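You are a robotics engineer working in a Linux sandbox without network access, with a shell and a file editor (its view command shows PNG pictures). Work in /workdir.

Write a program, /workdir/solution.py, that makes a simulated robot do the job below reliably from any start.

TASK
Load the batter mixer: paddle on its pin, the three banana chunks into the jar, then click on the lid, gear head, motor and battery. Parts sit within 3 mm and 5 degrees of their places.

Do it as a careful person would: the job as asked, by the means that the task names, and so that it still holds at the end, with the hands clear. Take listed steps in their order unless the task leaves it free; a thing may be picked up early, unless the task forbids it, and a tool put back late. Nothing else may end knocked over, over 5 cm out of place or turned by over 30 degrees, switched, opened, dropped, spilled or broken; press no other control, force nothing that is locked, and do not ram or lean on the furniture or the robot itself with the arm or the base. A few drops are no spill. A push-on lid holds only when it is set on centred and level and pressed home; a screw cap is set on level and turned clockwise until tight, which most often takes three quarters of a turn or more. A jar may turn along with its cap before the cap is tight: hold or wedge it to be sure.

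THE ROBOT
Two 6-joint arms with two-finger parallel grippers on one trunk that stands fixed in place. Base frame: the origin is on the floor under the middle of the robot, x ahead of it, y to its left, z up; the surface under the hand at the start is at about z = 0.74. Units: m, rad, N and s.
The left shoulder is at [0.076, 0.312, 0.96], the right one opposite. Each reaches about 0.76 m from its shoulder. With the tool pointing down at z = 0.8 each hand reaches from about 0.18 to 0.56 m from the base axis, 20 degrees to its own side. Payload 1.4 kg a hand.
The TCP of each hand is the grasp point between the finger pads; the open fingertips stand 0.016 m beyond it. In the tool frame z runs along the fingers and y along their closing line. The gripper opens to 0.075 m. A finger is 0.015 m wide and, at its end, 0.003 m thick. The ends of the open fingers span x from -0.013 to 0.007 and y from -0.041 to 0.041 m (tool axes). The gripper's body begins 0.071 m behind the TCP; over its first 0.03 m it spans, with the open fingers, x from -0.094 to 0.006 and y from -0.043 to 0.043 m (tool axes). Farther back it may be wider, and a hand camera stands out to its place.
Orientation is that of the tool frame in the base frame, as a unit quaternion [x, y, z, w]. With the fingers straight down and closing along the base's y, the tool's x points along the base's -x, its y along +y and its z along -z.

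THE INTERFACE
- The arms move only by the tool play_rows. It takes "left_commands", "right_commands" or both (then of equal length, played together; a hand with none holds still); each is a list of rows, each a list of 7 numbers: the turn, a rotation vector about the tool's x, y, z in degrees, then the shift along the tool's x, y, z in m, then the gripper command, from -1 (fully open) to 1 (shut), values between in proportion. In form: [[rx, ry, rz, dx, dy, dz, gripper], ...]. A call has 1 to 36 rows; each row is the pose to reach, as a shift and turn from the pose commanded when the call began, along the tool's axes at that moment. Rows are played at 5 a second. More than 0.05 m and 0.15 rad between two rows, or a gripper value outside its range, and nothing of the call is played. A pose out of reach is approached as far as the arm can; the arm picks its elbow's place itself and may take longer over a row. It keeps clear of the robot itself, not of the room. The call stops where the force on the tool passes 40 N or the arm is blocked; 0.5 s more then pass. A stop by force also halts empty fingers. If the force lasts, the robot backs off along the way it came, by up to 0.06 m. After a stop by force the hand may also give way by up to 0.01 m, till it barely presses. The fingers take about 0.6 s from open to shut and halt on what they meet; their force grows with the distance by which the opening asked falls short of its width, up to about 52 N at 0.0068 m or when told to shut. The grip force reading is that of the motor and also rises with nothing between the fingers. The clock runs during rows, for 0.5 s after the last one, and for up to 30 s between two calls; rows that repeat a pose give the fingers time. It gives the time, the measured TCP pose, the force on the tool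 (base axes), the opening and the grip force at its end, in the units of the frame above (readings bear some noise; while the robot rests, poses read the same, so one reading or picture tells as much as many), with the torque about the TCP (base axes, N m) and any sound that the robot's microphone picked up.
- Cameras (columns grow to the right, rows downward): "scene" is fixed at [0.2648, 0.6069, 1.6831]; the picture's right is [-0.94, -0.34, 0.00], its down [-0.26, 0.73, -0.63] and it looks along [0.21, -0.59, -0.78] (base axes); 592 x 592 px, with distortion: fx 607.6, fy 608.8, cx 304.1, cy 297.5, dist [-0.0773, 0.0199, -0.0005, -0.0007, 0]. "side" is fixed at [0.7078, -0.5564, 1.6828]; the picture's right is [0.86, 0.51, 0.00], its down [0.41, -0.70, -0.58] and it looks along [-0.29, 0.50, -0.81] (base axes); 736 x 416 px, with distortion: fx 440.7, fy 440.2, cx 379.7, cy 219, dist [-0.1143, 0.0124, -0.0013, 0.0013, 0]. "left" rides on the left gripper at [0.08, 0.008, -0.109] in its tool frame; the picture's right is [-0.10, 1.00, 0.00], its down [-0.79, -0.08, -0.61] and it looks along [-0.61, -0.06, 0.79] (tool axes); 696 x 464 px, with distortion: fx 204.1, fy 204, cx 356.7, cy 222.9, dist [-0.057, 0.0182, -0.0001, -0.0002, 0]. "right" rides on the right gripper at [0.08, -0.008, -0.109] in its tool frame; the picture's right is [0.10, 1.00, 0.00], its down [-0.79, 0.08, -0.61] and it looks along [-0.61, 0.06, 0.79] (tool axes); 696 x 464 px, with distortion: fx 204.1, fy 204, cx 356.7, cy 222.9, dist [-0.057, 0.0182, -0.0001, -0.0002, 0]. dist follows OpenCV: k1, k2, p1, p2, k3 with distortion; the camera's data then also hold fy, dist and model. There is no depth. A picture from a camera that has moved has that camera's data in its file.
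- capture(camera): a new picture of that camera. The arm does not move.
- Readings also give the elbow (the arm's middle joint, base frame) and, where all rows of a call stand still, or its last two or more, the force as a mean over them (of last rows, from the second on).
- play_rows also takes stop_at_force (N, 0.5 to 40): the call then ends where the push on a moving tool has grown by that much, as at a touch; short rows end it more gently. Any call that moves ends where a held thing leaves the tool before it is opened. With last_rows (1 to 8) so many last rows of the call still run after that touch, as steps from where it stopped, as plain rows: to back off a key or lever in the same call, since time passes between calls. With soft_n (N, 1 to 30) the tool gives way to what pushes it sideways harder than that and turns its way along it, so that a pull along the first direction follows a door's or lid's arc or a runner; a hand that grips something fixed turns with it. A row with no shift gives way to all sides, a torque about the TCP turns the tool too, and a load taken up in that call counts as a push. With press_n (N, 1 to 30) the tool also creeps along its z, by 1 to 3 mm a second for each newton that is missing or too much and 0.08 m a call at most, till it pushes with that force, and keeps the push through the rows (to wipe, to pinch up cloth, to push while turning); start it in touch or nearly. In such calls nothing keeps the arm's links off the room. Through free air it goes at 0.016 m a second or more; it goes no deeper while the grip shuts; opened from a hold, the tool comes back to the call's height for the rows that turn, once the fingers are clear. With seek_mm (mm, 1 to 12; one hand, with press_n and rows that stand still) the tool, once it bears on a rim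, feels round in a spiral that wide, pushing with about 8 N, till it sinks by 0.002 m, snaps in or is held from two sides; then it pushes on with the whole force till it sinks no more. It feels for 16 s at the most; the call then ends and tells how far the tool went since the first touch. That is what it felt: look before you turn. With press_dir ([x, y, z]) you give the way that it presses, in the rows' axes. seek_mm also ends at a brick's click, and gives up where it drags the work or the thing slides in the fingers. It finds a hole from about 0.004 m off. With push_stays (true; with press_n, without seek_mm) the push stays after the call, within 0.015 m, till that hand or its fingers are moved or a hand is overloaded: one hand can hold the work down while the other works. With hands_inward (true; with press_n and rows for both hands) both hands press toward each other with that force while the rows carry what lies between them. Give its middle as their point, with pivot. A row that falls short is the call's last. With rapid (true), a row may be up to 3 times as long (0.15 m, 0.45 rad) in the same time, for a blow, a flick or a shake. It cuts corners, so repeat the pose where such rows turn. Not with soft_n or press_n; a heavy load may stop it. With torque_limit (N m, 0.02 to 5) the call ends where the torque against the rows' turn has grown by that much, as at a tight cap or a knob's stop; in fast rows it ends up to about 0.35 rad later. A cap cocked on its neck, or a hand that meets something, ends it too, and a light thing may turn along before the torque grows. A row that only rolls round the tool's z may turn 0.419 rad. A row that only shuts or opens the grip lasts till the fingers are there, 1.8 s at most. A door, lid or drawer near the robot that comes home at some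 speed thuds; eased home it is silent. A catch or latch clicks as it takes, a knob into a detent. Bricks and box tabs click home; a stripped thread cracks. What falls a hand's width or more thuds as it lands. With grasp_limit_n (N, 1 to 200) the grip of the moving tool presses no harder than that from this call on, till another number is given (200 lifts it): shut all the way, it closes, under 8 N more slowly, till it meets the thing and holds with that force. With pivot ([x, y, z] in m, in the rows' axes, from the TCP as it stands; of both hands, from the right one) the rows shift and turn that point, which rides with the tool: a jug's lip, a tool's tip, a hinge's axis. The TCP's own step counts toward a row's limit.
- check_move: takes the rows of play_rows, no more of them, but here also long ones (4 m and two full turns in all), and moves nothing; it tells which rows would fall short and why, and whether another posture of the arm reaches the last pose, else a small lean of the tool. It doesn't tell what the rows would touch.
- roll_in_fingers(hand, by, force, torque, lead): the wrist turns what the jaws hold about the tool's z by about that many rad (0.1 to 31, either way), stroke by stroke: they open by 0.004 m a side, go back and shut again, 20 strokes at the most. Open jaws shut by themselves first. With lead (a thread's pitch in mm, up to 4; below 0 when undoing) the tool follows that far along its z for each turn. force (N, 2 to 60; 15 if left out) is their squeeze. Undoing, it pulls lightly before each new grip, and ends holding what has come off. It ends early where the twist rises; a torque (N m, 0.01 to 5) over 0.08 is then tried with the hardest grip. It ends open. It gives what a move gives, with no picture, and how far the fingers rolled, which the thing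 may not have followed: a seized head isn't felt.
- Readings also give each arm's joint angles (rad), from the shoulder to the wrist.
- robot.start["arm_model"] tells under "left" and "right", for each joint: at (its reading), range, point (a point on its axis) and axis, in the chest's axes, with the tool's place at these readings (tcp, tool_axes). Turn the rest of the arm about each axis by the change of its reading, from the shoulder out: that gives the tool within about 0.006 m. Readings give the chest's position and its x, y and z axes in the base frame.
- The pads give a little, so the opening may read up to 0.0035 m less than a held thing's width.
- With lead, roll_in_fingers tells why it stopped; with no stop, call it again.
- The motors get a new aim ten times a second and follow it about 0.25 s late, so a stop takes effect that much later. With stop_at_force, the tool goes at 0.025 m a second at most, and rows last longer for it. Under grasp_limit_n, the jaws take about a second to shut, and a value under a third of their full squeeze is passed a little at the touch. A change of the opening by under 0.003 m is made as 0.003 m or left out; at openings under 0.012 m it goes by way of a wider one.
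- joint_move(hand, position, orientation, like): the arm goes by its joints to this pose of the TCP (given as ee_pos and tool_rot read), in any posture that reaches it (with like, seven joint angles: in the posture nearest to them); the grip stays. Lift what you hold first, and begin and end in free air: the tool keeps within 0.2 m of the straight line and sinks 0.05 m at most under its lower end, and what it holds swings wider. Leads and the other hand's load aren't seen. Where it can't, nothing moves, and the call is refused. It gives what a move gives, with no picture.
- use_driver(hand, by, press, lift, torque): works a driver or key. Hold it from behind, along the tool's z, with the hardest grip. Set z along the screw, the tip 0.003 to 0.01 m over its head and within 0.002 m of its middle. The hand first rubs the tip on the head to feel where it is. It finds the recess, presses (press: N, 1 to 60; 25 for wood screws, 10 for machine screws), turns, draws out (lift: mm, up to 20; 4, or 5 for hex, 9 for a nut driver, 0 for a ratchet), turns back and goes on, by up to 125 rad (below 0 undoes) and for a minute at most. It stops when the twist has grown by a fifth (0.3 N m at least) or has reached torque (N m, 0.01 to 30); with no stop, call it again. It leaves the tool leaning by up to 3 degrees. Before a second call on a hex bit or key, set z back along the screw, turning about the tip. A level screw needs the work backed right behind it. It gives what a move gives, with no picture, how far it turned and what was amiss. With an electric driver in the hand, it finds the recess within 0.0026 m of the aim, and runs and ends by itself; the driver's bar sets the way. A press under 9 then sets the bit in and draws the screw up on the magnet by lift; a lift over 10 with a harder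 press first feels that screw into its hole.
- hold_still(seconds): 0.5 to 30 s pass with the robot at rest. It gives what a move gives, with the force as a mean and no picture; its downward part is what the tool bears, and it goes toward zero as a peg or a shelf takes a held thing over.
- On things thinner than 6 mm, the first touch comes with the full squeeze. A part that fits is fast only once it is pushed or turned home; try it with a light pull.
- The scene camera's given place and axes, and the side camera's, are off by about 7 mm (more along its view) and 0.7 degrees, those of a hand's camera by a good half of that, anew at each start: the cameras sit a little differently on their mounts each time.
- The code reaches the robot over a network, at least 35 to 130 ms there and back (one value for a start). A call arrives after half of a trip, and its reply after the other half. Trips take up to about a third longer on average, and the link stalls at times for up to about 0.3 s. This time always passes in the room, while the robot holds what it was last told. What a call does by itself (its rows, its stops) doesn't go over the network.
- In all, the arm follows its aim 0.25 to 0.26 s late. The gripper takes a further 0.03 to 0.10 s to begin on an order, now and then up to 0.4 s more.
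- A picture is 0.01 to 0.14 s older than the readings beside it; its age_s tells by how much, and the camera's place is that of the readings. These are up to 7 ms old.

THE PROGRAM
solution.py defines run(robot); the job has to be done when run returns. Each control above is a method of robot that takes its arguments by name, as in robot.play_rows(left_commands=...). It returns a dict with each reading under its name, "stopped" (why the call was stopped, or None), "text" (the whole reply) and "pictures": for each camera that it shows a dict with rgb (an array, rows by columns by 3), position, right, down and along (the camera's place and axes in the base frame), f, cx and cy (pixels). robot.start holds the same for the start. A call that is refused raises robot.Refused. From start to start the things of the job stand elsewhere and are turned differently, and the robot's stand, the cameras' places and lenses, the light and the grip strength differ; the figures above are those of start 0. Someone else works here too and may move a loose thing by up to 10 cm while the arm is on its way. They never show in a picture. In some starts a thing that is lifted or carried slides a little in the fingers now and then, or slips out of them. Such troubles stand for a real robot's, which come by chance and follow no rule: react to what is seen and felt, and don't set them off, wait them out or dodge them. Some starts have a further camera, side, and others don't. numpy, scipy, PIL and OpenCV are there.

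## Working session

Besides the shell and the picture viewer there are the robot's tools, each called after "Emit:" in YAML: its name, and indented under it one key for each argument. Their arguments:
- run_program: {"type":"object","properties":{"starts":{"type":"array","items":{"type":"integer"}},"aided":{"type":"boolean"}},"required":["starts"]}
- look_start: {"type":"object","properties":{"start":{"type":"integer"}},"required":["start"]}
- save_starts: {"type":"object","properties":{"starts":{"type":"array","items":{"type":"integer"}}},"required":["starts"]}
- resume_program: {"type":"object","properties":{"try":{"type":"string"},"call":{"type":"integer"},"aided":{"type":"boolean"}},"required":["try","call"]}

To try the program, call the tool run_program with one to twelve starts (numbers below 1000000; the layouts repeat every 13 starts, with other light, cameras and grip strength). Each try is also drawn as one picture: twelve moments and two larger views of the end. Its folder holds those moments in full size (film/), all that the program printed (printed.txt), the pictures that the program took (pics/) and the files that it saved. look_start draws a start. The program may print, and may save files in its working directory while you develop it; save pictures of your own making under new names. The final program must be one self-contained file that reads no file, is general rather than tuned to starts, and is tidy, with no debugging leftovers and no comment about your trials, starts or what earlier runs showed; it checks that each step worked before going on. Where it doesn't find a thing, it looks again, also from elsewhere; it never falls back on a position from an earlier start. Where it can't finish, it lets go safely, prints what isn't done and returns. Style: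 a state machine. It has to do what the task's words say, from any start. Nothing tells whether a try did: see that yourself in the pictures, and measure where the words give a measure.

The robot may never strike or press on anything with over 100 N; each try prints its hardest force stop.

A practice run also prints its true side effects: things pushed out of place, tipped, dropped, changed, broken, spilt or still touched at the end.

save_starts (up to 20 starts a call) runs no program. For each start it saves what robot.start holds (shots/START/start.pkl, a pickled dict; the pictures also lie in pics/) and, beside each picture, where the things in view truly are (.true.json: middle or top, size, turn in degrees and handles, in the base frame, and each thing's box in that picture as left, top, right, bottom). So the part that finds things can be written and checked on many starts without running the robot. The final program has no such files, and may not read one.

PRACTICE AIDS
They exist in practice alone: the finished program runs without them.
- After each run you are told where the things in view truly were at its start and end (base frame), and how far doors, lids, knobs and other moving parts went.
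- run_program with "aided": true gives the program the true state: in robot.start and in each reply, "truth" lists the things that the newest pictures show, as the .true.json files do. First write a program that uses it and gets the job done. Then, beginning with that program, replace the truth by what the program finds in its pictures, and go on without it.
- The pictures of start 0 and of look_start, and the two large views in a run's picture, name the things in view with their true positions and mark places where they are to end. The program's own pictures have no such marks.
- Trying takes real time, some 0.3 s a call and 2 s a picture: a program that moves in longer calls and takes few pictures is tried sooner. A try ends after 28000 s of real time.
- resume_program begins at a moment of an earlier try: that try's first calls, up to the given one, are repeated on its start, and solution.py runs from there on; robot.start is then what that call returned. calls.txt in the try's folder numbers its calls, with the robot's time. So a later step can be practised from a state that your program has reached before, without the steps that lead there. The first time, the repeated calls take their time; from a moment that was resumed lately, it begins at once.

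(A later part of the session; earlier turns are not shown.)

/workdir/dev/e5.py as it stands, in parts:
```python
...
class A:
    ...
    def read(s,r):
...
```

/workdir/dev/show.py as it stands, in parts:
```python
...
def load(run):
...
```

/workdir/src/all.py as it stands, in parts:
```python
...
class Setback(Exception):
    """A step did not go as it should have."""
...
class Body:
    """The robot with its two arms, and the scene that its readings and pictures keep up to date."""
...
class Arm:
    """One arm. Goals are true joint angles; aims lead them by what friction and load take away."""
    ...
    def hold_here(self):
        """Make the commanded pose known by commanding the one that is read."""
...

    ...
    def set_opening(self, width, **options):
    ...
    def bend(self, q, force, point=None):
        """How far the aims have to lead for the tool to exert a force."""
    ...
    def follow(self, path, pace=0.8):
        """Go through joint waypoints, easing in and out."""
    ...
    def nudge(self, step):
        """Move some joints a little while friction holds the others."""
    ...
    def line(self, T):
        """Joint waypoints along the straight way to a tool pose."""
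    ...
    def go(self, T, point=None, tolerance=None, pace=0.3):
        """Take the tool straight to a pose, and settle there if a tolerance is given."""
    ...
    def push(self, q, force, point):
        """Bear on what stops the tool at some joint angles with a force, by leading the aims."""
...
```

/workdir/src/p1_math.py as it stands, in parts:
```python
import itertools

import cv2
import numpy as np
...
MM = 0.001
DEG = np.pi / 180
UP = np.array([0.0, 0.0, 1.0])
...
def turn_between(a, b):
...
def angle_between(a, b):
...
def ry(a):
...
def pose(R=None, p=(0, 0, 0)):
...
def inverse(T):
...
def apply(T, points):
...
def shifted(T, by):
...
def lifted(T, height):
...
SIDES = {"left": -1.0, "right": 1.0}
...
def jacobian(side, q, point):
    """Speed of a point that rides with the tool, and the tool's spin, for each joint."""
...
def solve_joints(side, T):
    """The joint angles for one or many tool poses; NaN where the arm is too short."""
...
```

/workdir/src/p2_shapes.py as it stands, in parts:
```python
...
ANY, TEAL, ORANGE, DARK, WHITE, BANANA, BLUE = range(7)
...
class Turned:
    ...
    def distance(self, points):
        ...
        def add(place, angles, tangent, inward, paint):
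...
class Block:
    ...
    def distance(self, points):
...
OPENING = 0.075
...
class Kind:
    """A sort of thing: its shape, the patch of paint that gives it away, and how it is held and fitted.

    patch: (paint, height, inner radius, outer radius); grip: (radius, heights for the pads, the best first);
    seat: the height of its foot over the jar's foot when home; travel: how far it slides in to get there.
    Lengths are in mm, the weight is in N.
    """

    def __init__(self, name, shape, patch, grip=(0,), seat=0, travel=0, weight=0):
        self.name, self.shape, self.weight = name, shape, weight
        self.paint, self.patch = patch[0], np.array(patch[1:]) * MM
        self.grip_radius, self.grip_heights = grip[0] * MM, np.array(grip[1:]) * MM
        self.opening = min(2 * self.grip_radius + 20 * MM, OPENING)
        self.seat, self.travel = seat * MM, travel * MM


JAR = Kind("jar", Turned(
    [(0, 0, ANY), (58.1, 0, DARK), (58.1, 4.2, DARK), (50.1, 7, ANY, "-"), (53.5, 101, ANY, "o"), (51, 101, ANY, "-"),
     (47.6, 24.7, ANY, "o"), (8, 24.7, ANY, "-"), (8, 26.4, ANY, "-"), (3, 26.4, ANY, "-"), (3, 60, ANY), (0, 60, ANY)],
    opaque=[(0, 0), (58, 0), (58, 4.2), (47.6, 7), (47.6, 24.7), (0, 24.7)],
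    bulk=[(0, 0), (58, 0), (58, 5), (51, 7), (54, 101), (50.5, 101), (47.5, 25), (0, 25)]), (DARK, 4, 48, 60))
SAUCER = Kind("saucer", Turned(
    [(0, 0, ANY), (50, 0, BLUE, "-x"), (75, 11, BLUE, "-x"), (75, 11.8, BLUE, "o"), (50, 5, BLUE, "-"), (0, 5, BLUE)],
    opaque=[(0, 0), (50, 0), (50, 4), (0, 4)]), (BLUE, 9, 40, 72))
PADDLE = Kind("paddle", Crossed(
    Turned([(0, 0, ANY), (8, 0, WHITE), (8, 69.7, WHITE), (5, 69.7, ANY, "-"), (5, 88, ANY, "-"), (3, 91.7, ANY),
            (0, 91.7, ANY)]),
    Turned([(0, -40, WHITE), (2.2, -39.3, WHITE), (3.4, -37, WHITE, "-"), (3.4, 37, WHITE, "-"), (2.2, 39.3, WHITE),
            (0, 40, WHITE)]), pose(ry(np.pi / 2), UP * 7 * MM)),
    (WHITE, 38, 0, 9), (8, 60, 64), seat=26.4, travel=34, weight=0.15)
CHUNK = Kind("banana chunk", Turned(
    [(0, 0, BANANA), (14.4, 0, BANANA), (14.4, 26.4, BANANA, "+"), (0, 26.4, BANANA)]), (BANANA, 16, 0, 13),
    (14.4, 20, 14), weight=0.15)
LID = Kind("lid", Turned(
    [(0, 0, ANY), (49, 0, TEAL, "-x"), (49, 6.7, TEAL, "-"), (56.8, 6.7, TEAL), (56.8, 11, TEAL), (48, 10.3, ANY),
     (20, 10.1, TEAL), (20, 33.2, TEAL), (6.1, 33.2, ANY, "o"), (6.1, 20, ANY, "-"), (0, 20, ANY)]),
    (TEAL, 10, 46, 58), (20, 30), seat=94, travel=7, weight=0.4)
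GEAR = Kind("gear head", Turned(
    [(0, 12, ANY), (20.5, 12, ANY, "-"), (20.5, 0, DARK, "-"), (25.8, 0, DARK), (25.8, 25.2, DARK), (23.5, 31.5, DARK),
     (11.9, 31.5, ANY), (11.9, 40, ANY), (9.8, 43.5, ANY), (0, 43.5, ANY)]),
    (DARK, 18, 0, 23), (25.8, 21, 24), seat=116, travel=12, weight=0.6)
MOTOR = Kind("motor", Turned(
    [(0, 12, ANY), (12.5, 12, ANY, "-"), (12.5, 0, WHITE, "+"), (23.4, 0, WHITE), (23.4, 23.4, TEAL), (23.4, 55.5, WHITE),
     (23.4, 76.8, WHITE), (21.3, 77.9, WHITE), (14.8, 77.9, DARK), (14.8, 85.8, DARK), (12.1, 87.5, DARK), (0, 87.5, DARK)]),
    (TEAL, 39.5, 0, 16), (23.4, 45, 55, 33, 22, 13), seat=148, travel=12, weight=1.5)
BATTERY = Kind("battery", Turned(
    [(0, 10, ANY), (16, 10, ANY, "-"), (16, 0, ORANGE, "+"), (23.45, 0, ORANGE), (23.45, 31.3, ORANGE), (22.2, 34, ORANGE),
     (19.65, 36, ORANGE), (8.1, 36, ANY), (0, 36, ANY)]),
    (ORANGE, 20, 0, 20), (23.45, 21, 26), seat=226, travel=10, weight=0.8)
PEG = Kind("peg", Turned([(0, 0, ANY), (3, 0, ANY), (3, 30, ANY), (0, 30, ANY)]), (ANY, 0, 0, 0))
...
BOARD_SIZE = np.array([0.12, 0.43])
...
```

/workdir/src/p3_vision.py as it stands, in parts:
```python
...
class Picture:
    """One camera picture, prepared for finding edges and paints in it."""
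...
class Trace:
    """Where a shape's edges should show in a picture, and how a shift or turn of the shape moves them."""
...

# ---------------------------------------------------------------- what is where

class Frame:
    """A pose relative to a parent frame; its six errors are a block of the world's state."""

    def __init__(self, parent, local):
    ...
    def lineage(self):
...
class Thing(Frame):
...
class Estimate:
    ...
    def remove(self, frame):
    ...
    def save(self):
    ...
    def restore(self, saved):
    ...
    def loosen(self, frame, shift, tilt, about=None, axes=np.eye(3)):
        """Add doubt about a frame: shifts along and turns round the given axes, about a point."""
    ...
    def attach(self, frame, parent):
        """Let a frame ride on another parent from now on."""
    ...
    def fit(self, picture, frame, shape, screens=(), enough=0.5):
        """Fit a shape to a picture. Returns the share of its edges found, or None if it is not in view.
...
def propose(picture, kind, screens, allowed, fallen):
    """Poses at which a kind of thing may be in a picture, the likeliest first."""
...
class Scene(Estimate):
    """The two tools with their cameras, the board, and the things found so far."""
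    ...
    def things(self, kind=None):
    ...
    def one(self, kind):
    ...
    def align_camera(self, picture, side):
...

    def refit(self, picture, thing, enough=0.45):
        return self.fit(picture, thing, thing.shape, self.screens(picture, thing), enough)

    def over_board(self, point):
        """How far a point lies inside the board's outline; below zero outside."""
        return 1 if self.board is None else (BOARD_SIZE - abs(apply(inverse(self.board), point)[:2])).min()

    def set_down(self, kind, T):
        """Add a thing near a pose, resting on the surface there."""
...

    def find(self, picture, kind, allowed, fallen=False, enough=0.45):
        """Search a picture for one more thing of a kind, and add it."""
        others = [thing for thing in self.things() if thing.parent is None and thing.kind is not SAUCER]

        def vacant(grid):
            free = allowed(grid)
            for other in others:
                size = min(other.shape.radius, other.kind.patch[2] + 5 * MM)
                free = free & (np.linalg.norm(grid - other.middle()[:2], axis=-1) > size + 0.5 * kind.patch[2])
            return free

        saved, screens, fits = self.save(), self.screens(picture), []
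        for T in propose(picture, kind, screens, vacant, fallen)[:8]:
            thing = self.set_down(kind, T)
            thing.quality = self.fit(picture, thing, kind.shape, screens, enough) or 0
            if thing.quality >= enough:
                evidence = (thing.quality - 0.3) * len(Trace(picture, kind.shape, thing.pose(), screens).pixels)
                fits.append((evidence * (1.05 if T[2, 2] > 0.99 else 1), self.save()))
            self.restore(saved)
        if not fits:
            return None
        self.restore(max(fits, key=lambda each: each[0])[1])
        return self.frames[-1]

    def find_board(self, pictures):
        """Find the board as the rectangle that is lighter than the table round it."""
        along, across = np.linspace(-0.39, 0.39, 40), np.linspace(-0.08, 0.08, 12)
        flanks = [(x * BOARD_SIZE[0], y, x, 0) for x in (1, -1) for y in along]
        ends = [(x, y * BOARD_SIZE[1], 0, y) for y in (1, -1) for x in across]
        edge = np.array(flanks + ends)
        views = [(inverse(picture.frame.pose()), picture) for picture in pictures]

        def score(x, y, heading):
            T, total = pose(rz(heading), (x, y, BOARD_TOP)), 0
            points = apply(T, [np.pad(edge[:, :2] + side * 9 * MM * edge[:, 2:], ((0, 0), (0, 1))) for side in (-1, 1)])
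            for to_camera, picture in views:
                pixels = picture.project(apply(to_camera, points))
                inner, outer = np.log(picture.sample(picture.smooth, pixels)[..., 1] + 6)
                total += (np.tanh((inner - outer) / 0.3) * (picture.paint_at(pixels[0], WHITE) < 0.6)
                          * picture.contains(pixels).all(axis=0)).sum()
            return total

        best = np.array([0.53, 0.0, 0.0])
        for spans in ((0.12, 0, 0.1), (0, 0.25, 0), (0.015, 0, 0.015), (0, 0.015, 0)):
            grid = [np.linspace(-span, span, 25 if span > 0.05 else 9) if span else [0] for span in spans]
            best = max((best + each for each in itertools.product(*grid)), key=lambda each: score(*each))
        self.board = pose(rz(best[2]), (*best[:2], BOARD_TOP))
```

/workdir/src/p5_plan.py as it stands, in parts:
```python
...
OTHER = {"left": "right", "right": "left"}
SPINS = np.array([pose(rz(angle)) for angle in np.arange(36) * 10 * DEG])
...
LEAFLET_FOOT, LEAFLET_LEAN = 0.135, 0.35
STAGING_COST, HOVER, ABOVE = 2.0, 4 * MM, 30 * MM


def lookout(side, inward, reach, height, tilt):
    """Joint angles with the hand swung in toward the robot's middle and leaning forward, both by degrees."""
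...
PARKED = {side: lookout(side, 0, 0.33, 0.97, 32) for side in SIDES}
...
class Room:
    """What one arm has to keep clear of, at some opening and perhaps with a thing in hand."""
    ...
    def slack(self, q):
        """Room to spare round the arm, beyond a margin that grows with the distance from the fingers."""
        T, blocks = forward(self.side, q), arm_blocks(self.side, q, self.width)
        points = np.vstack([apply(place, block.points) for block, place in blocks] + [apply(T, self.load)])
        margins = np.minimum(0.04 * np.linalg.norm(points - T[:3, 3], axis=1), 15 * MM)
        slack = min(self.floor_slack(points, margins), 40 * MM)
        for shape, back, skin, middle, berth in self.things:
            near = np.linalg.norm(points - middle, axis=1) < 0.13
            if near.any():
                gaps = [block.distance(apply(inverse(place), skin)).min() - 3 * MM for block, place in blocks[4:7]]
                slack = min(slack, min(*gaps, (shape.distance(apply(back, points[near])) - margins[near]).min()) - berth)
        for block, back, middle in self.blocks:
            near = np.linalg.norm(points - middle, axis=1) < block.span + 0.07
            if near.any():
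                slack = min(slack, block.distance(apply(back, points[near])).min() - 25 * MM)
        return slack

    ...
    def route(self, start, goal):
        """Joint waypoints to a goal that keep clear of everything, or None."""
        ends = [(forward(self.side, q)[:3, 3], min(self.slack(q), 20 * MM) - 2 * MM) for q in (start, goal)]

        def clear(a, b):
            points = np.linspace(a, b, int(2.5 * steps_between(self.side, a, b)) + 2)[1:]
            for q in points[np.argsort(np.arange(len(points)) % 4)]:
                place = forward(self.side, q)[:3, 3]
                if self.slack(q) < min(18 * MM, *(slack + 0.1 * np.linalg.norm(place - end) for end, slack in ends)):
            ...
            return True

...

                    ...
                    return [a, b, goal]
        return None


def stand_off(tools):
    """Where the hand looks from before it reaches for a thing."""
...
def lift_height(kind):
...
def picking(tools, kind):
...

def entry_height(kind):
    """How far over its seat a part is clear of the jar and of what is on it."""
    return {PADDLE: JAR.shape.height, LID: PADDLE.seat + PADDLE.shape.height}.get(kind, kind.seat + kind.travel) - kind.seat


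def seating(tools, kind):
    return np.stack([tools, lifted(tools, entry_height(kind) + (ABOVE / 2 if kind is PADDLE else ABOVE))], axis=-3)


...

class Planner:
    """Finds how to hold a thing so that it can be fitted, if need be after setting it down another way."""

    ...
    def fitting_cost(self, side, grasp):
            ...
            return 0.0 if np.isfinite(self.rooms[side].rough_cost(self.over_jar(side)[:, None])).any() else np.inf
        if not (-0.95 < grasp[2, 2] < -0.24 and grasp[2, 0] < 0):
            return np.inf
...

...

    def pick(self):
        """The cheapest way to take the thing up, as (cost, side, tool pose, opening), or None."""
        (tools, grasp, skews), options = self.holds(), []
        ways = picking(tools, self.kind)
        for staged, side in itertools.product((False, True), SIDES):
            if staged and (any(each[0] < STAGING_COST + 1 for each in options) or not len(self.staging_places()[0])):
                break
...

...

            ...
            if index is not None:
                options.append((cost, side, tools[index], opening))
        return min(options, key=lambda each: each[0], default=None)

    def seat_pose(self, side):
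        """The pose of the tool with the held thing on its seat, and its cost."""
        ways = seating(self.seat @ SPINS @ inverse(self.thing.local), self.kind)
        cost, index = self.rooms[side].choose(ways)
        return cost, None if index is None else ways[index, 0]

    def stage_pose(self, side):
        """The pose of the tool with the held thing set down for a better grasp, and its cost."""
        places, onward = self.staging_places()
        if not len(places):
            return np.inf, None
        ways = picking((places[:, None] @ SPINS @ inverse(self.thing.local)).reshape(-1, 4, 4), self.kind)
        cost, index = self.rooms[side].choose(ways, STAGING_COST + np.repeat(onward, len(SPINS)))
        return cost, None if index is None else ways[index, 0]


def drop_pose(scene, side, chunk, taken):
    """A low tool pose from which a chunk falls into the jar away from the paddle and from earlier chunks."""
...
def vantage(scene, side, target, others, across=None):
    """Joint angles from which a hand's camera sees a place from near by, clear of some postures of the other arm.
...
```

```bash
cd /workdir; python3 - <<'E'
s=open('src/p5_plan.py').read()
s=s.replace('''                gaps = [block.distance(apply(inverse(place), skin)).min() - 3 * MM for block, place in blocks[4:7]]
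''','''                gaps = [block.distance(apply(inverse(place), skin)).min() - margin * MM
                        for (block, place), margin in zip(blocks, (0, 1, 0, 1, 3, 4, 4))]
''')
s=s.replace('''        if not (-0.95 < grasp[2, 2] < -0.24 and grasp[2, 0] < 0):''','''        if not fit_to_press(grasp, 1 * DEG):''')
s=s.replace('''class Planner:''','''def fit_to_press(grasp, leeway):
    """Whether the tool leans so that it can press the thing home and its camera can watch."""
    return abs(np.arctan2(-grasp[2, 0], -grasp[2, 2]) - 47.5 * DEG) < 27.5 * DEG + leeway and abs(grasp[2, 1]) < 0.1


class Planner:''')
s=s.replace('''        """The pose of the tool with the held thing on its seat, and its cost."""
        ways = seating(self.seat @ SPINS @ inverse(self.thing.local), self.kind)
        cost, index = self.rooms[side].choose(ways)
        return cost, None if index is None else ways[index, 0]
''','''        """The pose of the tool with the held thing on its seat, or None if this hold will not do."""
        grasp = inverse(self.thing.local)
        ways = seating(self.seat @ SPINS @ grasp, self.kind)
        cost, index = self.rooms[side].choose(ways)
        return ways[index, 0] if cost < 6 and fit_to_press(grasp, 10 * DEG) else None
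''')
s=s.replace('''        """The pose of the tool with the held thing set down for a better grasp, and its cost."""''','''        """The pose of the tool with the held thing set down for a better grasp, or None."""''')
s=s.replace("            return np.inf, None\n","            return None\n")
s=s.replace('''        cost, index = self.rooms[side].choose(ways, STAGING_COST + np.repeat(onward, len(SPINS)))
        return cost, None if index is None else ways[index, 0]''','''        index = self.rooms[side].choose(ways, np.repeat(onward, len(SPINS)))[1]
        return None if index is None else ways[index, 0]''')
s=s.replace("as (cost, side, tool pose, opening), or None","or None")
s=s.replace("options.append((cost, side, tools[index], opening))","options.append(Pick(cost, side, inverse(self.thing.pose()) @ tools[index], opening, staged))")
s=s.replace("each[0] < STAGING_COST + 1 for each in options","each.cost < STAGING_COST + 1 for each in options")
s=s.replace("return min(options, key=lambda each: each[0], default=None)","return min(options, key=lambda each: each.cost, default=None)")
s=s.replace('STAGING_COST, HOVER, ABOVE = 2.0, 4 * MM, 30 * MM\n','STAGING_COST, HOVER, ABOVE = 2.0, 4 * MM, 30 * MM\n\nPick = namedtuple("Pick", "cost side grasp opening staged")\n')
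s=s.replace('''def entry_height(kind):
    """How far over its seat a part is clear of the jar and of what is on it."""
    return {PADDLE: JAR.shape.height, LID: PADDLE.seat + PADDLE.shape.height}.get(kind, kind.seat + kind.travel) - kind.seat


def seating(tools, kind):
    return np.stack([tools, lifted(tools, entry_height(kind) + (ABOVE / 2 if kind is PADDLE else ABOVE))], axis=-3)
''','''def clear_height(kind):
    """How far over its seat a part is well clear of the jar and of what is on it."""
    return JAR.shape.height - kind.seat + ABOVE / 2 if kind is PADDLE else kind.travel + ABOVE


def seating(tools, kind):
    return np.stack([tools, lifted(tools, clear_height(kind))], axis=-3)
''')
open('src/p5_plan.py','w').write(s)
s=open('src/p1_math.py').read()
s=s.replace("import itertools\n","import itertools\nfrom collections import namedtuple\n")
open('src/p1_math.py','w').write(s)
s=open('src/p2_shapes.py').read()
s=s.replace("seat=94, travel=7,","seat=94, travel=18,")
s=s.replace('''    Lengths are in mm, the weight is in N.''','''    Lengths are in mm, the weight is in N; enough: the share of its edges that has to show for it to count as seen.''')
s=s.replace("grip=(0,), seat=0, travel=0, weight=0):\n        self.name, self.shape, self.weight = name, shape, weight","grip=(0,), seat=0, travel=0, weight=0, enough=0.5):\n        self.name, self.shape, self.weight, self.enough = name, shape, weight, enough")
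s=s.replace("(DARK, 4, 48, 60))","\n    (DARK, 4, 48, 60), enough=0.38)").replace(", \n",",\n").replace("(BLUE, 9, 40, 72))","(BLUE, 9, 40, 72), enough=0.4)").replace("weight=1.5)","weight=1.5, enough=0.45)")
open('src/p2_shapes.py','w').write(s)
s=open('src/p3_vision.py').read()
a=s.index('    def refit(self');b=s.index('    def over_board')
s=s[:a]+'''    def refit(self, picture, thing, leniency=1.0):
        """Fit a known thing to a picture: True if it shows, False if it should but doesn't, None if it is out of view."""
        enough = thing.kind.enough * leniency
        quality = self.fit(picture, thing, thing.shape, self.screens(picture, thing), enough)
        return None if quality is None else bool(quality >= enough)

'''+s[b:]
a=s.index('    def find(self');b=s.index('    def find_board')
s=s[:a]+'''    def find(self, pictures, kind, allowed, fallen=False, guesses=()):
        """Search pictures for one more thing of a kind, and add the likeliest."""
        others = [thing for thing in self.things() if thing.parent is None and thing.kind not in (SAUCER, PEG)]
        saved, fits = self.save(), []
        for picture in pictures:
            screens, eye = self.screens(picture), picture.frame.pose()[:2, 3]

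            def vacant(grid):
                free = allowed(grid) & (np.linalg.norm(grid - eye, axis=-1) < SIGHT)
                for other in others:
                    size = min(other.shape.radius, other.kind.patch[2] + 5 * MM)
                    free = free & (np.linalg.norm(grid - other.middle()[:2], axis=-1) > size + 0.5 * kind.patch[2])
                return free

            for T in [*guesses, *propose(picture, kind, screens, vacant, fallen)[:8]]:
                thing = self.set_down(kind, T)
                quality = self.fit(picture, thing, kind.shape, screens, kind.enough) or 0
                if quality >= kind.enough:
                    evidence = (quality - 0.3) * len(Trace(picture, kind.shape, thing.pose(), screens).pixels)
                    fits.append((evidence * (1.05 if T[2, 2] > 0.99 else 1), self.save()))
                self.restore(saved)
        if not fits:
            return None
        self.restore(max(fits, key=lambda each: each[0])[1])
        return self.frames[-1]

'''+s[b:]
s=s.replace('''# ---------------------------------------------------------------- what is where
''','''# ---------------------------------------------------------------- what is where

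SIGHT = 0.52

''')
open('src/p3_vision.py','w').write(s)
E
cat > src/p6_task.py <<'E'


# ---------------------------------------------------------------- the job

STEPS = (PADDLE, CHUNK, CHUNK, CHUNK, LID, GEAR, MOTOR, BATTERY)
SEARCH_ORDER = (JAR, LID, MOTOR, BATTERY, GEAR, SAUCER, PADDLE, CHUNK)
LOOKOUTS = ((30, 0.36, 0.96, 32), (-22, 0.36, 0.96, 30), (5, 0.45, 0.95, 25), (0, 0.27, 1.0, 0), (45, 0.27, 1.0, 5),
            (-40, 0.27, 1.0, 5))
GENTLE_GRIP, FIRM_GRIP = 3, 200
PRESSES = (3, 8, 14, 20, 26, 32)
MOST_SETBACKS, MOST_APPROACHES = 8, 16


def within(point, radius):
    return lambda grid: np.linalg.norm(grid - point[:2], axis=-1) < radius


class Job:
    """A state machine: each state is a method that returns the next one, or None at the end."""

    def __init__(self, robot):
        self.body = Body(robot)
        self.scene, self.arms = self.body.scene, self.body.arms
        self.steps, self.drops = list(STEPS), []
        self.thing = self.arm = self.pick = None
        self.setbacks = self.approaches = 0
        self.fallen = False

    def run(self):
        state = self.survey
        while state:
            try:
                state = state()
            except Setback as setback:
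                print(f"Setback: {setback}")
                self.setbacks += 1
                state = None if state == self.give_up else self.recover if self.setbacks <= MOST_SETBACKS else self.give_up

    # ------------------------------------------------------------ helpers

    @property
    def jar(self):
        return self.scene.one(JAR)

    @property
    def helper(self):
        return self.arms[OTHER[self.arm.side]]

    def loose(self, kind):
        return [thing for thing in self.scene.things(kind) if thing.parent is None]

    def missing(self):
        wanted = self.steps + [JAR]
        return [kind for kind in SEARCH_ORDER if len(self.loose(kind)) < wanted.count(kind)]

    def travel(self, arm, goal):
        if abs(goal - arm.joints).max() > 2 * DEG:
            path = Room(self.scene, arm.side, arm.width).route(arm.joints, goal)
            if path is None:
                raise Setback(f"no free way for the {arm.side} arm")
            arm.follow(path, 0.5 if arm.weight else 0.8)

    def travel_to(self, arm, T):
        goal = solve_joints(arm.side, T)
        if np.isnan(goal).any():
            raise Setback(f"out of the {arm.side} arm's reach")
        self.travel(arm, goal)

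    def park(self, *arms):
        for arm in arms:
            self.travel(arm, PARKED[arm.side])

    def look(self, side, but=()):
        """Take a picture, and place the camera by the things at rest in it."""
        picture = self.body.picture(side)
        eye = picture.frame.pose()[:3, 3]
        for thing in self.scene.things():
            if thing.parent is None and thing not in but and thing.kind is not PEG and np.linalg.norm(thing.middle() - eye) < SIGHT:
                self.scene.refit(picture, thing)
        return picture

    def on_table(self, grid):
        board = self.scene.board
        return grid[..., 0] < 0.72 if board is None else (grid - board[:2, 3]) @ board[:2, 0] < BOARD_SIZE[0] + 25 * MM

    def gather(self, pictures, kinds):
        """Look in pictures for what is missing of some kinds."""
        for kind in kinds:
            saucer = self.scene.one(SAUCER)
            allowed = within(saucer.middle(), 0.07) if kind is CHUNK and saucer and not self.fallen else self.on_table
            while kind in self.missing() or (kind is SAUCER and CHUNK in self.missing() and not self.scene.one(SAUCER)):
                thing = self.scene.find(pictures, kind, allowed, self.fallen)
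                if thing is None:
                    break
                for picture in pictures:
                    self.scene.refit(picture, thing)

    def search(self, kinds):
        """Look from one place after another till nothing of some kinds is missing."""
        for view in (None, *LOOKOUTS):
            for side, arm in self.arms.items():
                if not set(kinds) & set(self.missing()):
                    return
                goal = PARKED[side] if view is None else lookout(side, *view)
                self.park(self.arms[OTHER[side]])
                if Room(self.scene, side, OPENING).slack(goal) > 10 * MM:
                    self.travel(arm, goal)
                    self.gather([self.look(side)], [kind for kind in SEARCH_ORDER if kind in kinds])

    def forget(self, thing):
        for each in self.scene.things():
            if thing in each.lineage():
                self.scene.remove(each)

    def holds(self):
        """Whether the opening is that of the thing between the fingers."""
        return self.thing is not None and self.thing.parent is self.arm.tool and self.arm.width > 2 * self.thing.kind.grip_radius - 7 * MM

    def check_hold(self, picture, doubt=1.0):
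        """Measure how the thing lies in the fingers; it may have slid or swung in them."""
        scene, thing, T = self.scene, self.thing, self.arm.pose()
        if not self.holds():
            raise Setback(f"the {thing.kind.name} has left the fingers")
        saved, start = scene.save(), thing.local
        for swing, spread in ((0, doubt), (0, 4), (15, 3), (-15, 3), (30, 3), (-30, 3), (50, 4), (-50, 4)):
            thing.local = pose(ry(swing * DEG)) @ start
            scene.loosen(thing, spread * np.array([1.5, 0.3, 1.5]) * MM, spread * np.array([1, 2, 1]) * DEG, T[:3, 3], T[:3, :3])
            if scene.refit(picture, thing, 0.9):
                return
            scene.restore(saved)
        raise Setback(f"the {thing.kind.name} does not show between the fingers")

    def check_jar(self, picture):
        """Make sure of the jar's place; returns how far it is from where it was thought to be."""
        scene, jar = self.scene, self.jar
        before = jar.pose()
        scene.loosen(jar, [1.5 * MM, 1.5 * MM, 0], 0)
        if scene.refit(picture, jar) is False:
            raise Setback("the jar is not where it was")
        for part in scene.things():
            if part.parent is jar:
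                scene.refit(picture, part)
        return np.linalg.norm((jar.pose() - before)[:3, 3])

    def seat(self):
        return self.jar.pose() @ pose(p=UP * self.thing.kind.seat)

    def tool_for(self, foot):
        """The tool pose that stands the held thing along the jar's axis, with its foot at a point."""
        T = self.thing.pose()
        return pose(turn_between(T[:3, 2], self.jar.pose()[:3, 2]) @ T[:3, :3], foot) @ inverse(self.thing.local)

    def offset(self):
        """The thing's foot relative to its seat, and its tilt."""
        T = inverse(self.seat()) @ self.thing.pose()
        return T[:3, 3], angle_between(T[:3, 2], UP)

    def let_go(self, parent, opening):
        self.arm.weight = 0
        self.scene.attach(self.thing, parent)
        self.arm.set_opening(opening)

    def back_off(self):
        self.arm.go(stand_off(self.arm.pose()), pace=0.4)

    def next_step(self):
        self.steps.pop(0)
        self.thing, self.fallen = None, False
        self.setbacks = self.approaches = 0
        return self.choose

    # ------------------------------------------------------------ states

    def survey(self):
        for side, arm in self.arms.items():
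            arm.hold_here()
            arm.follow([PARKED[side]])
        pictures = [self.body.picture(side) for side in SIDES]
        for side, picture in zip(SIDES, pictures):
            self.scene.align_camera(picture, side)
        self.gather(pictures, [JAR, SAUCER])
        self.scene.find_board(pictures)
        self.gather(pictures, SEARCH_ORDER)
        self.search(SEARCH_ORDER)
        return self.choose

    def choose(self):
        if not self.steps:
            return self.finish
        kind = self.steps[0]
        if not (self.jar and self.loose(kind)):
            self.search([JAR, kind])
        if not (self.jar and self.loose(kind)):
            self.fallen = True
            raise Setback(f"no {kind.name if self.jar else 'jar'} in sight")
        self.thing = min(self.loose(kind), key=lambda thing: thing.middle()[0])
        return self.approach

    def approach(self):
        scene, kind = self.scene, self.thing.kind
        self.approaches += 1
        self.pick = Planner(scene, self.thing).pick()
        if self.pick is None or self.approaches > MOST_APPROACHES:
            self.forget(self.thing)
            raise Setback(f"no way to take up the {kind.name}")
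        self.arm, planned = self.arms[self.pick.side], self.thing.pose()
        self.park(self.helper)
        self.arm.set_opening(self.pick.opening)
        self.travel_to(self.arm, stand_off(planned @ self.pick.grasp))
        picture, middle = self.look(self.arm.side, [self.thing]), self.thing.middle()
        scene.remove(self.thing)
        self.thing = (scene.find([picture], kind, within(middle, 0.03), self.fallen, [planned])
                      or scene.find([picture], kind, within(middle, 0.13), self.fallen))
        if self.thing is None:
            raise Setback(f"the {kind.name} is not where it was")
        T = self.thing.pose()
        if np.linalg.norm(self.thing.middle() - middle) > 12 * MM or angle_between(T[:3, 2], planned[:3, 2]) > 12 * DEG:
            return self.approach
        pick = Planner(scene, self.thing).pick(self.arm.side, planned @ self.pick.grasp)
        if pick is None or pick.cost > self.pick.cost + 1:
            return self.approach
        self.pick = pick
        return self.grasp

    def grasp(self):
        scene, arm, thing, kind = self.scene, self.arm, self.thing, self.thing.kind
        for _ in range(3):
            arm.go(thing.pose() @ self.pick.grasp, tolerance=1 * MM)
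            scene.loosen(thing, [1.5 * MM, 1.5 * MM, 0], 1 * DEG, thing.middle())
            if not scene.refit(self.body.picture(arm.side), thing, 0.9):
                raise Setback(f"the {kind.name} is not between the fingers")
            if np.linalg.norm((thing.pose() @ self.pick.grasp - arm.pose())[:3, 3]) < 2.5 * MM:
                break
        arm.set_opening(0, grasp_limit_n=GENTLE_GRIP if kind is CHUNK else FIRM_GRIP)
        if kind is PADDLE and not scene.one(PEG):
            scene.add(Thing(PEG, thing.pose()))
        scene.attach(thing, arm.tool)
        if not self.holds():
            raise Setback(f"the fingers missed the {kind.name}")
        axis = thing.local[:3, 2]
        crossing = thing.local[:3, 3] - axis * (thing.local[:3, 3] @ axis)
        if arm.width < 2 * kind.grip_radius + 1 * MM:
            thing.local = (pose(turn_between(axis, axis * [1, 0, 1]), crossing * [1, 0, 1]) @ shifted(thing.local, -crossing))
        arm.weight = kind.weight
        arm.go(lifted(arm.pose(), lift_height(kind)))
        self.check_hold(self.body.picture(arm.side))
        return self.carry

    def carry(self):
        if self.thing.kind is CHUNK:
            return self.drop
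        planner = Planner(self.scene, self.thing)
        goal = None if self.pick.staged else planner.seat_pose(self.arm.side)
        if goal is not None:
            self.travel_to(self.arm, lifted(goal, clear_height(self.thing.kind)))
            return self.align
        self.goal = planner.stage_pose(self.arm.side)
        if self.goal is None:
            raise Setback(f"nowhere to set the {self.thing.kind.name} down")
        return self.stage

    def stage(self):
        arm, thing = self.arm, self.thing
        place = self.goal @ thing.local
        self.travel_to(arm, lifted(self.goal, lift_height(thing.kind)))
        self.check_hold(self.look(arm.side))
        T = thing.pose()
        goal = pose(turn_between(T[:3, 2], place[:3, 2]) @ T[:3, :3], place[:3, 3]) @ inverse(thing.local)
        arm.go(lifted(goal, 8 * MM), tolerance=1.5 * MM)
        arm.go(lifted(goal, -4 * MM), pace=0.1)
        arm.weight = 0
        arm.push(arm.joints, -UP, arm.pose()[:3, 3])
        self.let_go(None, OPENING)
        self.back_off()
        return self.approach

    def drop(self):
        scene, arm, chunk = self.scene, self.arm, self.thing
        for _ in range(3):
            goal = drop_pose(scene, arm.side, chunk, self.drops)
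            if goal is None:
                raise Setback("no way to bring a chunk over the jar")
            place = inverse(self.jar.pose()) @ goal @ chunk.local
            self.travel_to(arm, lifted(goal, 65 * MM))
            picture = self.body.picture(arm.side)
            self.check_hold(picture)
            if self.check_jar(picture) < 10 * MM:
                break
        goal = self.jar.pose() @ place @ inverse(chunk.local)
        arm.go(lifted(goal, 35 * MM), tolerance=1.5 * MM)
        arm.go(goal, tolerance=1.5 * MM)
        self.drops.append(apply(inverse(self.jar.pose()), chunk.middle()))
        self.let_go(None, 2 * CHUNK.grip_radius + 8 * MM)
        scene.remove(chunk)
        arm.go(lifted(goal, 65 * MM))
        self.body.picture(arm.side)
        return self.next_step()

    def measure(self, doubt=0.3):
        """Both cameras measure the held thing against the jar."""
        picture = self.body.picture(self.arm.side)
        self.check_hold(picture, doubt)
        self.check_jar(picture)
        picture = self.body.picture(self.helper.side)
        for thing in self.scene.things():
            if self.jar in thing.lineage() or thing is self.thing:
                self.scene.refit(picture, thing)

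    def align(self):
        scene, arm, kind = self.scene, self.arm, self.thing.kind
        picture = self.body.picture(arm.side)
        self.check_hold(picture)
        if self.check_jar(picture) > 15 * MM:
            return self.carry
        entry = apply(self.seat(), UP * kind.travel)
        postures = [arm.line(self.tool_for(foot))[-1] for foot in (entry, self.seat()[:3, 3])] + [arm.joints]
        view = vantage(scene, self.helper.side, entry, postures, entry - picture.frame.pose()[:3, 3])
        if view is not None:
            self.helper.set_opening(OPENING)
            self.travel(self.helper, view)
        foot = apply(self.seat(), UP * (clear_height(kind) - 5 * MM))
        arm.go(self.tool_for(foot), foot, 1.5 * MM)
        for attempt in range(7):
            seat = self.seat()
            entry = apply(seat, UP * kind.travel)
            way_down = jacobian(arm.side, arm.joints, entry)[:3, 1]
            hover = entry + way_down * (HOVER + (3 * MM if attempt == 0 else 0)) / (way_down @ seat[:3, 2])
            miss = self.thing.pose()[:3, 3] - hover
            miss -= way_down * miss[2] / way_down[2]
            if attempt > 1 and np.linalg.norm(miss) < 0.4 * MM and self.offset()[1] < 1.2 * DEG:
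                break
            arm.go(self.tool_for(hover), hover, 0.25 * MM if attempt else 1 * MM)
            self.measure()
        return self.insert

    def insert(self):
        arm, kind, seat = self.arm, self.thing.kind, self.seat()
        for _ in range(6):
            to_go = self.offset()[0][2] - kind.travel + 2.5 * MM
            if to_go < 0.5 * MM:
                break
            arm.nudge(np.eye(6)[1] * min(to_go, 5 * MM) / 0.5)
        home = arm.line(self.tool_for(seat[:3, 3]))
        arm.follow(home, 0.08)
        self.measure()
        clicks = self.body.clicks
        for force in PRESSES:
            arm.push(home[-1], -force * seat[:3, 2], seat[:3, 3])
            if self.body.clicks > clicks:
                break
        arm.weight = 0
        for share in (0.6, 0.2, 0.03):
            arm.push(home[-1], -share * force * seat[:3, 2], seat[:3, 3])
        self.measure(1)
        return self.release

    def release(self):
        thing = self.thing
        self.let_go(self.jar, thing.kind.opening)
        self.back_off()
        self.scene.loosen(thing, 1 * MM, 1 * DEG)
        for side in SIDES:
            self.check_jar(self.body.picture(side))
        offset, tilt = self.offset()
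        self.park(self.helper, self.arm)
        return self.next_step()

    def recover(self):
        return self.give_up

    def finish(self):
        self.park(*self.arms.values())

    def give_up(self):
        print("Not done: " + ", ".join(kind.name for kind in self.steps))


def run(robot):
    Job(robot).run()
E
python3 - <<'E'
s=open('/workdir/src/p5_plan.py').read()
s=s.replace('''    def pick(self):
        """The cheapest way to take the thing up, or None."""
        (tools, grasp, skews), options = self.holds(), []
        ways = picking(tools, self.kind)
        for staged, side in itertools.product((False, True), SIDES):
''','''    def pick(self, hand=None, like=None):
        """The cheapest way to take the thing up, or None; if given, with that hand and turned much like that pose."""
        (tools, grasp, skews), options = self.holds(), []
        if hand:
            alike = np.einsum("nij,ij->n", tools[:, :3, :3], like[:3, :3]) > 1 + 2 * np.cos(13 * DEG)
            tools, grasp, skews = tools[alike], grasp[alike], skews[alike]
        ways = picking(tools, self.kind)
        for staged, side in itertools.product((False, True), [hand] if hand else SIDES):
''')
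open('/workdir/src/p5_plan.py','w').write(s)
E
cat > dev/debug.py <<'E'


# ======== debug
import pickle, time, os, sys, traceback
np.set_printoptions(precision=1, suppress=True, linewidth=170)
KINDS={k.name:k for k in (JAR,SAUCER,PADDLE,CHUNK,LID,GEAR,MOTOR,BATTERY,PEG)}
TRUE={'mixer jar':JAR,'mixing paddle':PADDLE,'banana chunk':CHUNK,'splash lid':LID,'gear head':GEAR,'motor unit':MOTOR,'battery pack':BATTERY,'banana saucer':SAUCER}
class Dbg: n=0;pics=[];job=None;log=None;truth=[];t0=time.time();quiet=0;t=0;state=''
def dump_scene(S):
    return dict(frames=[(type(f).__name__,getattr(f,'side',None) or (f.kind.name if isinstance(f,Thing) else None),S.frames.index(f.parent) if f.parent in S.frames else None,f.local.copy(),getattr(f,'joints',None),{k:v for k,v in vars(f).items() if isinstance(v,(int,float,bool))}) for f in S.frames],cov=S.covariance.copy(),widths=dict(S.widths),board=S.board)
def load_scene(d,S=None):
    S=S or Scene(PARKED);del S.frames[4:]
    for i,(tp,name,par,local,joints,more) in enumerate(d['frames']):
        if i>=4: S.frames.append(Thing(KINDS[name],local))
        S.frames[i].local=local;vars(S.frames[i]).update(more)
        if joints is not None: S.frames[i].joints=joints
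    for f,e in zip(S.frames,d['frames']): f.parent=None if e[2] is None else S.frames[e[2]]
    S.covariance=d['cov'].copy();S.widths=dict(d['widths']);S.board=d['board'];return S
def L(*a):
    if Dbg.log: print(*a,file=Dbg.log,flush=True)
def wrap(cls,name,after):
    f=getattr(cls,name)
    def g(self,*a,**k):
        r=f(self,*a,**k);after(self,r,*a,**k);return r
    setattr(cls,name,g)
def held_note():
    j=Dbg.job
    if j and j.thing and j.jar and j.thing in j.scene.frames and j.thing.kind is not CHUNK and j.thing.parent is not None:
        o,t=j.offset()
        if np.hypot(*o[:2])<.03: return f'off {np.array2string(j.jar.pose()[:3,:3]@o*1000,precision=2)} tilt {t/DEG:.1f}'
    return ''
_call=Body.call
def call(self,control,**k):
    Dbg.n+=1;r=_call(self,control,**k);Dbg.t=r['time'];Dbg.last=r
    h=k.get('hand') or [s for s in SIDES if s+'_commands' in k][0] if control!='hold_still' else 'left'
    extra=[l for l in r['text'].split('\n') if not l.startswith(('left_','right_','time','chest','truth'))]
    if Dbg.state in VERBOSE or extra: L(f"   #{Dbg.n} {h[0]} n{len(k.get(h+'_commands',()))} F{np.array(r[h+'_force'])} w{r[h+'_grip_width']*1000:.1f} g{r[h+'_grip_force']}",held_note(),' | '.join(extra)[:200])
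    return r
Body.call=call
def picture(self,side):
    Dbg.n+=1;r=self.robot.capture(camera=side);d=r['pictures'][side];Dbg.truth=r.get('truth') or []
    if Dbg.pics: Dbg.pics[-1]['after']=dump_scene(self.scene)
    Dbg.pics.append(dict(n=Dbg.n,side=side,state=Dbg.state,pic={k:v for k,v in d.items() if k!='rgb'},png=cv2.imencode('.png',np.asarray(d['rgb']))[1],before=dump_scene(self.scene),truth=Dbg.truth))
    j=Dbg.job;tn=''
    if j.thing and j.thing.kind is not CHUNK:
        a=[t for t in Dbg.truth if TRUE.get(t['name']) is j.thing.kind];b=[t for t in Dbg.truth if t['name']=='mixer jar']
        if a and b and np.linalg.norm(np.array(a[0]['centre'][:2])-b[0]['centre'][:2])<.03: tn=f"TRUE d{(np.array(a[0]['centre'])-b[0]['centre'])[:2]*1000} foot{(a[0]['foot_top_z'][0]-b[0]['foot_top_z'][0])*1000:.0f} tilt{a[0]['tilt']} jar{b[0]['centre']}"
    L(f'  pic{len(Dbg.pics)-1} #{Dbg.n} {side}',tn);return Picture(d,self.scene.cameras[side])
Body.picture=picture
def err(t):
    c=[x for x in Dbg.truth if TRUE.get(x['name']) is t.kind]
    if not c: return ''
    x=min(c,key=lambda x:np.linalg.norm(t.middle()-x['centre']));return f"e{(t.middle()-x['centre'])*1000} tl{angle_between(t.pose()[:3,2],UP)/DEG:.0f}/{x['tilt']}"
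def on_fit(self,r,picture,frame,shape,*a,**k):
    Dbg.q=r
    if isinstance(frame,Thing): frame.q=r or 0.0
    if Dbg.pics: Dbg.pics[-1]['after']=dump_scene(self)
wrap(Estimate,'fit',on_fit)
wrap(Scene,'refit',lambda s,r,p,t,*a,**k: r is not None and (t.parent or t is Dbg.job.thing or t.kind is JAR or not r) and L(f'     {t.kind.name} {"ok" if r else "FAIL"} {Dbg.q:.2f}',err(t) if t.parent is None else '',held_note() if t is Dbg.job.thing else ''))
def on_find(s,r,p,k,*a,**kw):
    L('     find',k.name,r and f'{r.q:.2f} {err(r)}')
    if Dbg.pics: Dbg.pics[-1]['after']=dump_scene(s)
wrap(Scene,'find',on_find)
wrap(Scene,'find_board',lambda s,r,p:L('     board',np.round(s.board[:2,3],3).tolist(),round(np.arctan2(s.board[1,0],s.board[0,0])/DEG,1),[(t['centre'],t['yaw']) for t in Dbg.truth if 'board' in t['name']]))
def on_pick(s,r,*a):
    if r: G=r.grasp;L(f'     pick {r.side} c{r.cost:.1f} th{np.arctan2(-G[2,0],-G[2,2])/DEG:.0f} sk{np.arcsin(G[2,1])/DEG:.0f} h{G[2,3]*1000:.0f} staged={r.staged} q{solve_joints(r.side,s.thing.pose()@G)/DEG}')
    else: L('     pick none')
wrap(Planner,'pick',on_pick)
_settle=Arm.settle
def settle(self,goal,point,tol):
    n=Dbg.n;_settle(self,goal,point,tol);L(f'     settle {Dbg.n-n} calls',jacobian(self.side,goal,point)[:3]@(goal-self.joints)*1000,'lag',(self.aim-self.tool.joints-self.bend(self.joints,UP*self.weight))/DEG)
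Arm.settle=settle
def state(name):
    f=getattr(Job,name)
    def g(self):
        Dbg.state=name;L(f'== {name} {self.steps[0].name if self.steps else ""} #{Dbg.n} t={Dbg.t:.0f} real={time.time()-Dbg.t0:.0f}')
        if name in SAVE_AT:
            d={k:v for k,v in vars(self).items() if k not in('body','scene','arms','thing','arm','steps','pick')}
            pickle.dump(dict(n=Dbg.n,state=name,scene=dump_scene(self.scene),vars=d,steps=[k.name for k in self.steps],pick=self.pick and tuple(self.pick),thing=self.scene.frames.index(self.thing) if self.thing in self.scene.frames else None,arm=self.arm and self.arm.side,arms={s:{k:v for k,v in vars(a).items() if k not in('body','tool')} for s,a in self.arms.items()}),open(f'state{Dbg.n}_{name}.pkl','wb'))
        if STOP(self,name): return None
        try: return f(self)
        except Setback as e: L('  !! ',e);raise
    g.__name__=name;setattr(Job,name,g)
SAVE_AT=('choose','carry','insert');VERBOSE=('insert','release','stage');RESUME=None;STOP=lambda job,name:False
for n in 'survey choose approach grasp carry stage drop align insert release recover finish give_up'.split(): state(n)
def run(robot):
    Dbg.log=open('log.txt','w');Dbg.pics=[];Dbg.n=0;Dbg.t0=time.time();job=Dbg.job=Job(robot)
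    if RESUME:
        d=pickle.load(open(RESUME,'rb'));load_scene(d['scene'],job.scene);vars(job).update(d['vars']);job.steps=[KINDS[k] for k in d['steps']];Dbg.n=d['n']
        job.pick=d['pick'] and Pick(*d['pick']);job.thing=d['thing'] and job.scene.frames[d['thing']];job.arm=d['arm'] and job.arms[d['arm']]
        for s,v in d['arms'].items(): vars(job.arms[s]).update(v)
        job.survey=getattr(job,d['state'])
    try: job.run()
    except Exception: L(traceback.format_exc());print(traceback.format_exc()[-500:])
    finally: pickle.dump(Dbg.pics,open('pics.pkl','wb'));print('left to do',len(job.steps),'calls',Dbg.n,'real %.0f'%(time.time()-Dbg.t0))
E
cat > dev/mk.sh <<'E'
#!/bin/bash
# usage: mk.sh [python lines appended]
cd /workdir; cat src/p[0-9]*.py dev/debug.py > solution.py; for a in "$@"; do echo "$a" >> solution.py; done; python3 -m py_compile solution.py
E
chmod +x dev/mk.sh; dev/mk.sh "STOP=lambda job,name:name=='approach'"
```

```text
(no output)
```

Emit:
run_program:
  starts: [0,14,28,42]
  aided: true

```text
start 0: the program ran to its end; ended at 7 s after 6 calls; force stops 0; side effects: none; picture: runs/011_start0/film.png
truly, at the start (base frame, m): mixer jar middle [0.564, 0.035, 0.804], turned 48.0 degrees; mixing paddle middle [0.529, 0.207, 0.8], turned -15.0 degrees; banana chunk middle [0.528, 0.363, 0.772], turned -90.0 degrees; banana chunk middle [0.524, 0.304, 0.772], turned -40.0 degrees; banana chunk middle [0.578, 0.33, 0.772], turned 10.0 degrees; splash lid middle [0.508, -0.277, 0.771], turned -90.0 degrees; gear head middle [0.497, -0.394, 0.776], turned -120.0 degrees; motor unit middle [0.679, -0.1, 0.777], turned 9.0 degrees; battery pack middle [0.504, -0.121, 0.772], turned -42.0 degrees; mixer board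 middle [0.561, 0.007, 0.762], turned -90.0 degrees; banana saucer middle [0.544, 0.332, 0.76], turned -90.0 degrees
truly, at the end (base frame, m): mixer jar middle [0.564, 0.035, 0.804], turned 48.0 degrees; mixing paddle middle [0.529, 0.207, 0.8], turned -15.0 degrees; banana chunk middle [0.528, 0.363, 0.772], turned -90.0 degrees; banana chunk middle [0.524, 0.304, 0.772], turned -40.0 degrees; banana chunk middle [0.578, 0.33, 0.772], turned 10.0 degrees; splash lid middle [0.508, -0.277, 0.771], turned -90.0 degrees; gear head middle [0.497, -0.394, 0.776], turned -120.0 degrees; motor unit middle [0.679, -0.1, 0.777], turned 9.0 degrees; battery pack middle [0.504, -0.121, 0.772], turned -42.0 degrees; banana saucer middle [0.544, 0.332, 0.76], turned -90.0 degrees; mixer board middle [0.561, 0.007, 0.762], turned -90.0 degrees
left to do 8 calls 6 real 21

start 14: the program ran to its end; ended at 7 s after 6 calls; force stops 0; side effects: none; picture: runs/011_start14/film.png
truly, at the start (base frame, m): mixer jar middle [0.54, 0.006, 0.804], turned 0.0 degrees; mixing paddle middle [0.492, 0.187, 0.8], turned -16.0 degrees; banana chunk middle [0.494, 0.343, 0.772], turned -91.0 degrees; banana chunk middle [0.488, 0.285, 0.772], turned -41.0 degrees; banana chunk middle [0.543, 0.309, 0.772], turned 9.0 degrees; splash lid middle [0.46, -0.296, 0.771], turned -91.0 degrees; gear head middle [0.49, -0.434, 0.776], turned 25.0 degrees; motor unit middle [0.592, -0.184, 0.777], turned 142.0 degrees; battery pack middle [0.591, -0.367, 0.772], turned 159.0 degrees; mixer board middle [0.519, -0.013, 0.762], turned -91.0 degrees; banana saucer middle [0.509, 0.312, 0.76], turned -91.0 degrees
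truly, at the end (base frame, m): mixer jar middle [0.54, 0.006, 0.804], turned 0.0 degrees; mixing paddle middle [0.492, 0.187, 0.8], turned -16.0 degrees; banana chunk middle [0.494, 0.343, 0.772], turned -91.0 degrees; banana chunk middle [0.488, 0.285, 0.772], turned -41.0 degrees; banana chunk middle [0.543, 0.309, 0.772], turned 9.0 degrees; splash lid middle [0.46, -0.296, 0.771], turned -91.0 degrees; gear head middle [0.49, -0.434, 0.776], turned 25.0 degrees; motor unit middle [0.592, -0.184, 0.777], turned 142.0 degrees; battery pack middle [0.591, -0.367, 0.772], turned 159.0 degrees; banana saucer middle [0.509, 0.312, 0.76], turned -91.0 degrees; mixer board middle [0.519, -0.013, 0.762], turned -91.0 degrees
left to do 8 calls 6 real 21

start 28: the program ran to its end; ended at 8 s after 6 calls; force stops 0; side effects: none; picture: runs/011_start28/film.png
truly, at the start (base frame, m): mixer jar middle [0.567, -0.097, 0.804], turned 83.0 degrees; mixing paddle middle [0.494, 0.166, 0.8], turned -14.0 degrees; banana chunk middle [0.491, 0.322, 0.772], turned -89.0 degrees; banana chunk middle [0.487, 0.263, 0.772], turned -39.0 degrees; banana chunk middle [0.541, 0.289, 0.772], turned 11.0 degrees; splash lid middle [0.591, -0.313, 0.771], turned -175.0 degrees; gear head middle [0.448, -0.267, 0.776], turned 14.0 degrees; motor unit middle [0.574, 0.101, 0.777], turned 130.0 degrees; battery pack middle [0.57, -0.439, 0.772], turned -109.0 degrees; banana saucer middle [0.507, 0.292, 0.76], turned -89.0 degrees
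truly, at the end (base frame, m): mixer jar middle [0.567, -0.097, 0.804], turned 83.0 degrees; mixing paddle middle [0.494, 0.166, 0.8], turned -14.0 degrees; banana chunk middle [0.491, 0.322, 0.772], turned -89.0 degrees; banana chunk middle [0.487, 0.263, 0.772], turned -39.0 degrees; banana chunk middle [0.541, 0.289, 0.772], turned 11.0 degrees; splash lid middle [0.591, -0.313, 0.771], turned -175.0 degrees; gear head middle [0.448, -0.267, 0.776], turned 14.0 degrees; motor unit middle [0.574, 0.101, 0.777], turned 130.0 degrees; battery pack middle [0.57, -0.439, 0.772], turned -109.0 degrees; banana saucer middle [0.507, 0.292, 0.76], turned -89.0 degrees; mixer board middle [0.528, -0.033, 0.762], turned -89.0 degrees
left to do 8 calls 6 real 20

start 42: the program ran to its end; ended at 7 s after 6 calls; force stops 0; side effects: none; picture: runs/011_start42/film.png
truly, at the start (base frame, m): mixer jar middle [0.505, 0.12, 0.804], turned -42.0 degrees; mixing paddle middle [0.486, 0.298, 0.8], turned -14.0 degrees; banana chunk middle [0.484, 0.454, 0.772], turned -89.0 degrees; banana chunk middle [0.48, 0.395, 0.772], turned -39.0 degrees; banana chunk middle [0.533, 0.421, 0.772], turned 11.0 degrees; splash lid middle [0.467, -0.186, 0.771], turned -89.0 degrees; gear head middle [0.586, -0.147, 0.776], turned 66.0 degrees; motor unit middle [0.532, -0.067, 0.777], turned -89.0 degrees; battery pack middle [0.581, -0.345, 0.767], turned 107.0 degrees; banana saucer middle [0.499, 0.423, 0.76], turned -89.0 degrees
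truly, at the end (base frame, m): mixer jar middle [0.505, 0.12, 0.804], turned -42.0 degrees; mixing paddle middle [0.486, 0.298, 0.8], turned -14.0 degrees; banana chunk middle [0.484, 0.454, 0.772], turned -89.0 degrees; banana chunk middle [0.48, 0.395, 0.772], turned -39.0 degrees; banana chunk middle [0.533, 0.421, 0.772], turned 11.0 degrees; splash lid middle [0.467, -0.186, 0.771], turned -89.0 degrees; gear head middle [0.586, -0.147, 0.776], turned 66.0 degrees; motor unit middle [0.532, -0.067, 0.777], turned -89.0 degrees; battery pack middle [0.581, -0.345, 0.767], turned 107.0 degrees; banana saucer middle [0.499, 0.423, 0.76], turned -89.0 degrees; mixer board middle [0.518, 0.099, 0.762], turned -89.0 degrees
left to do 8 calls 6 real 18
```

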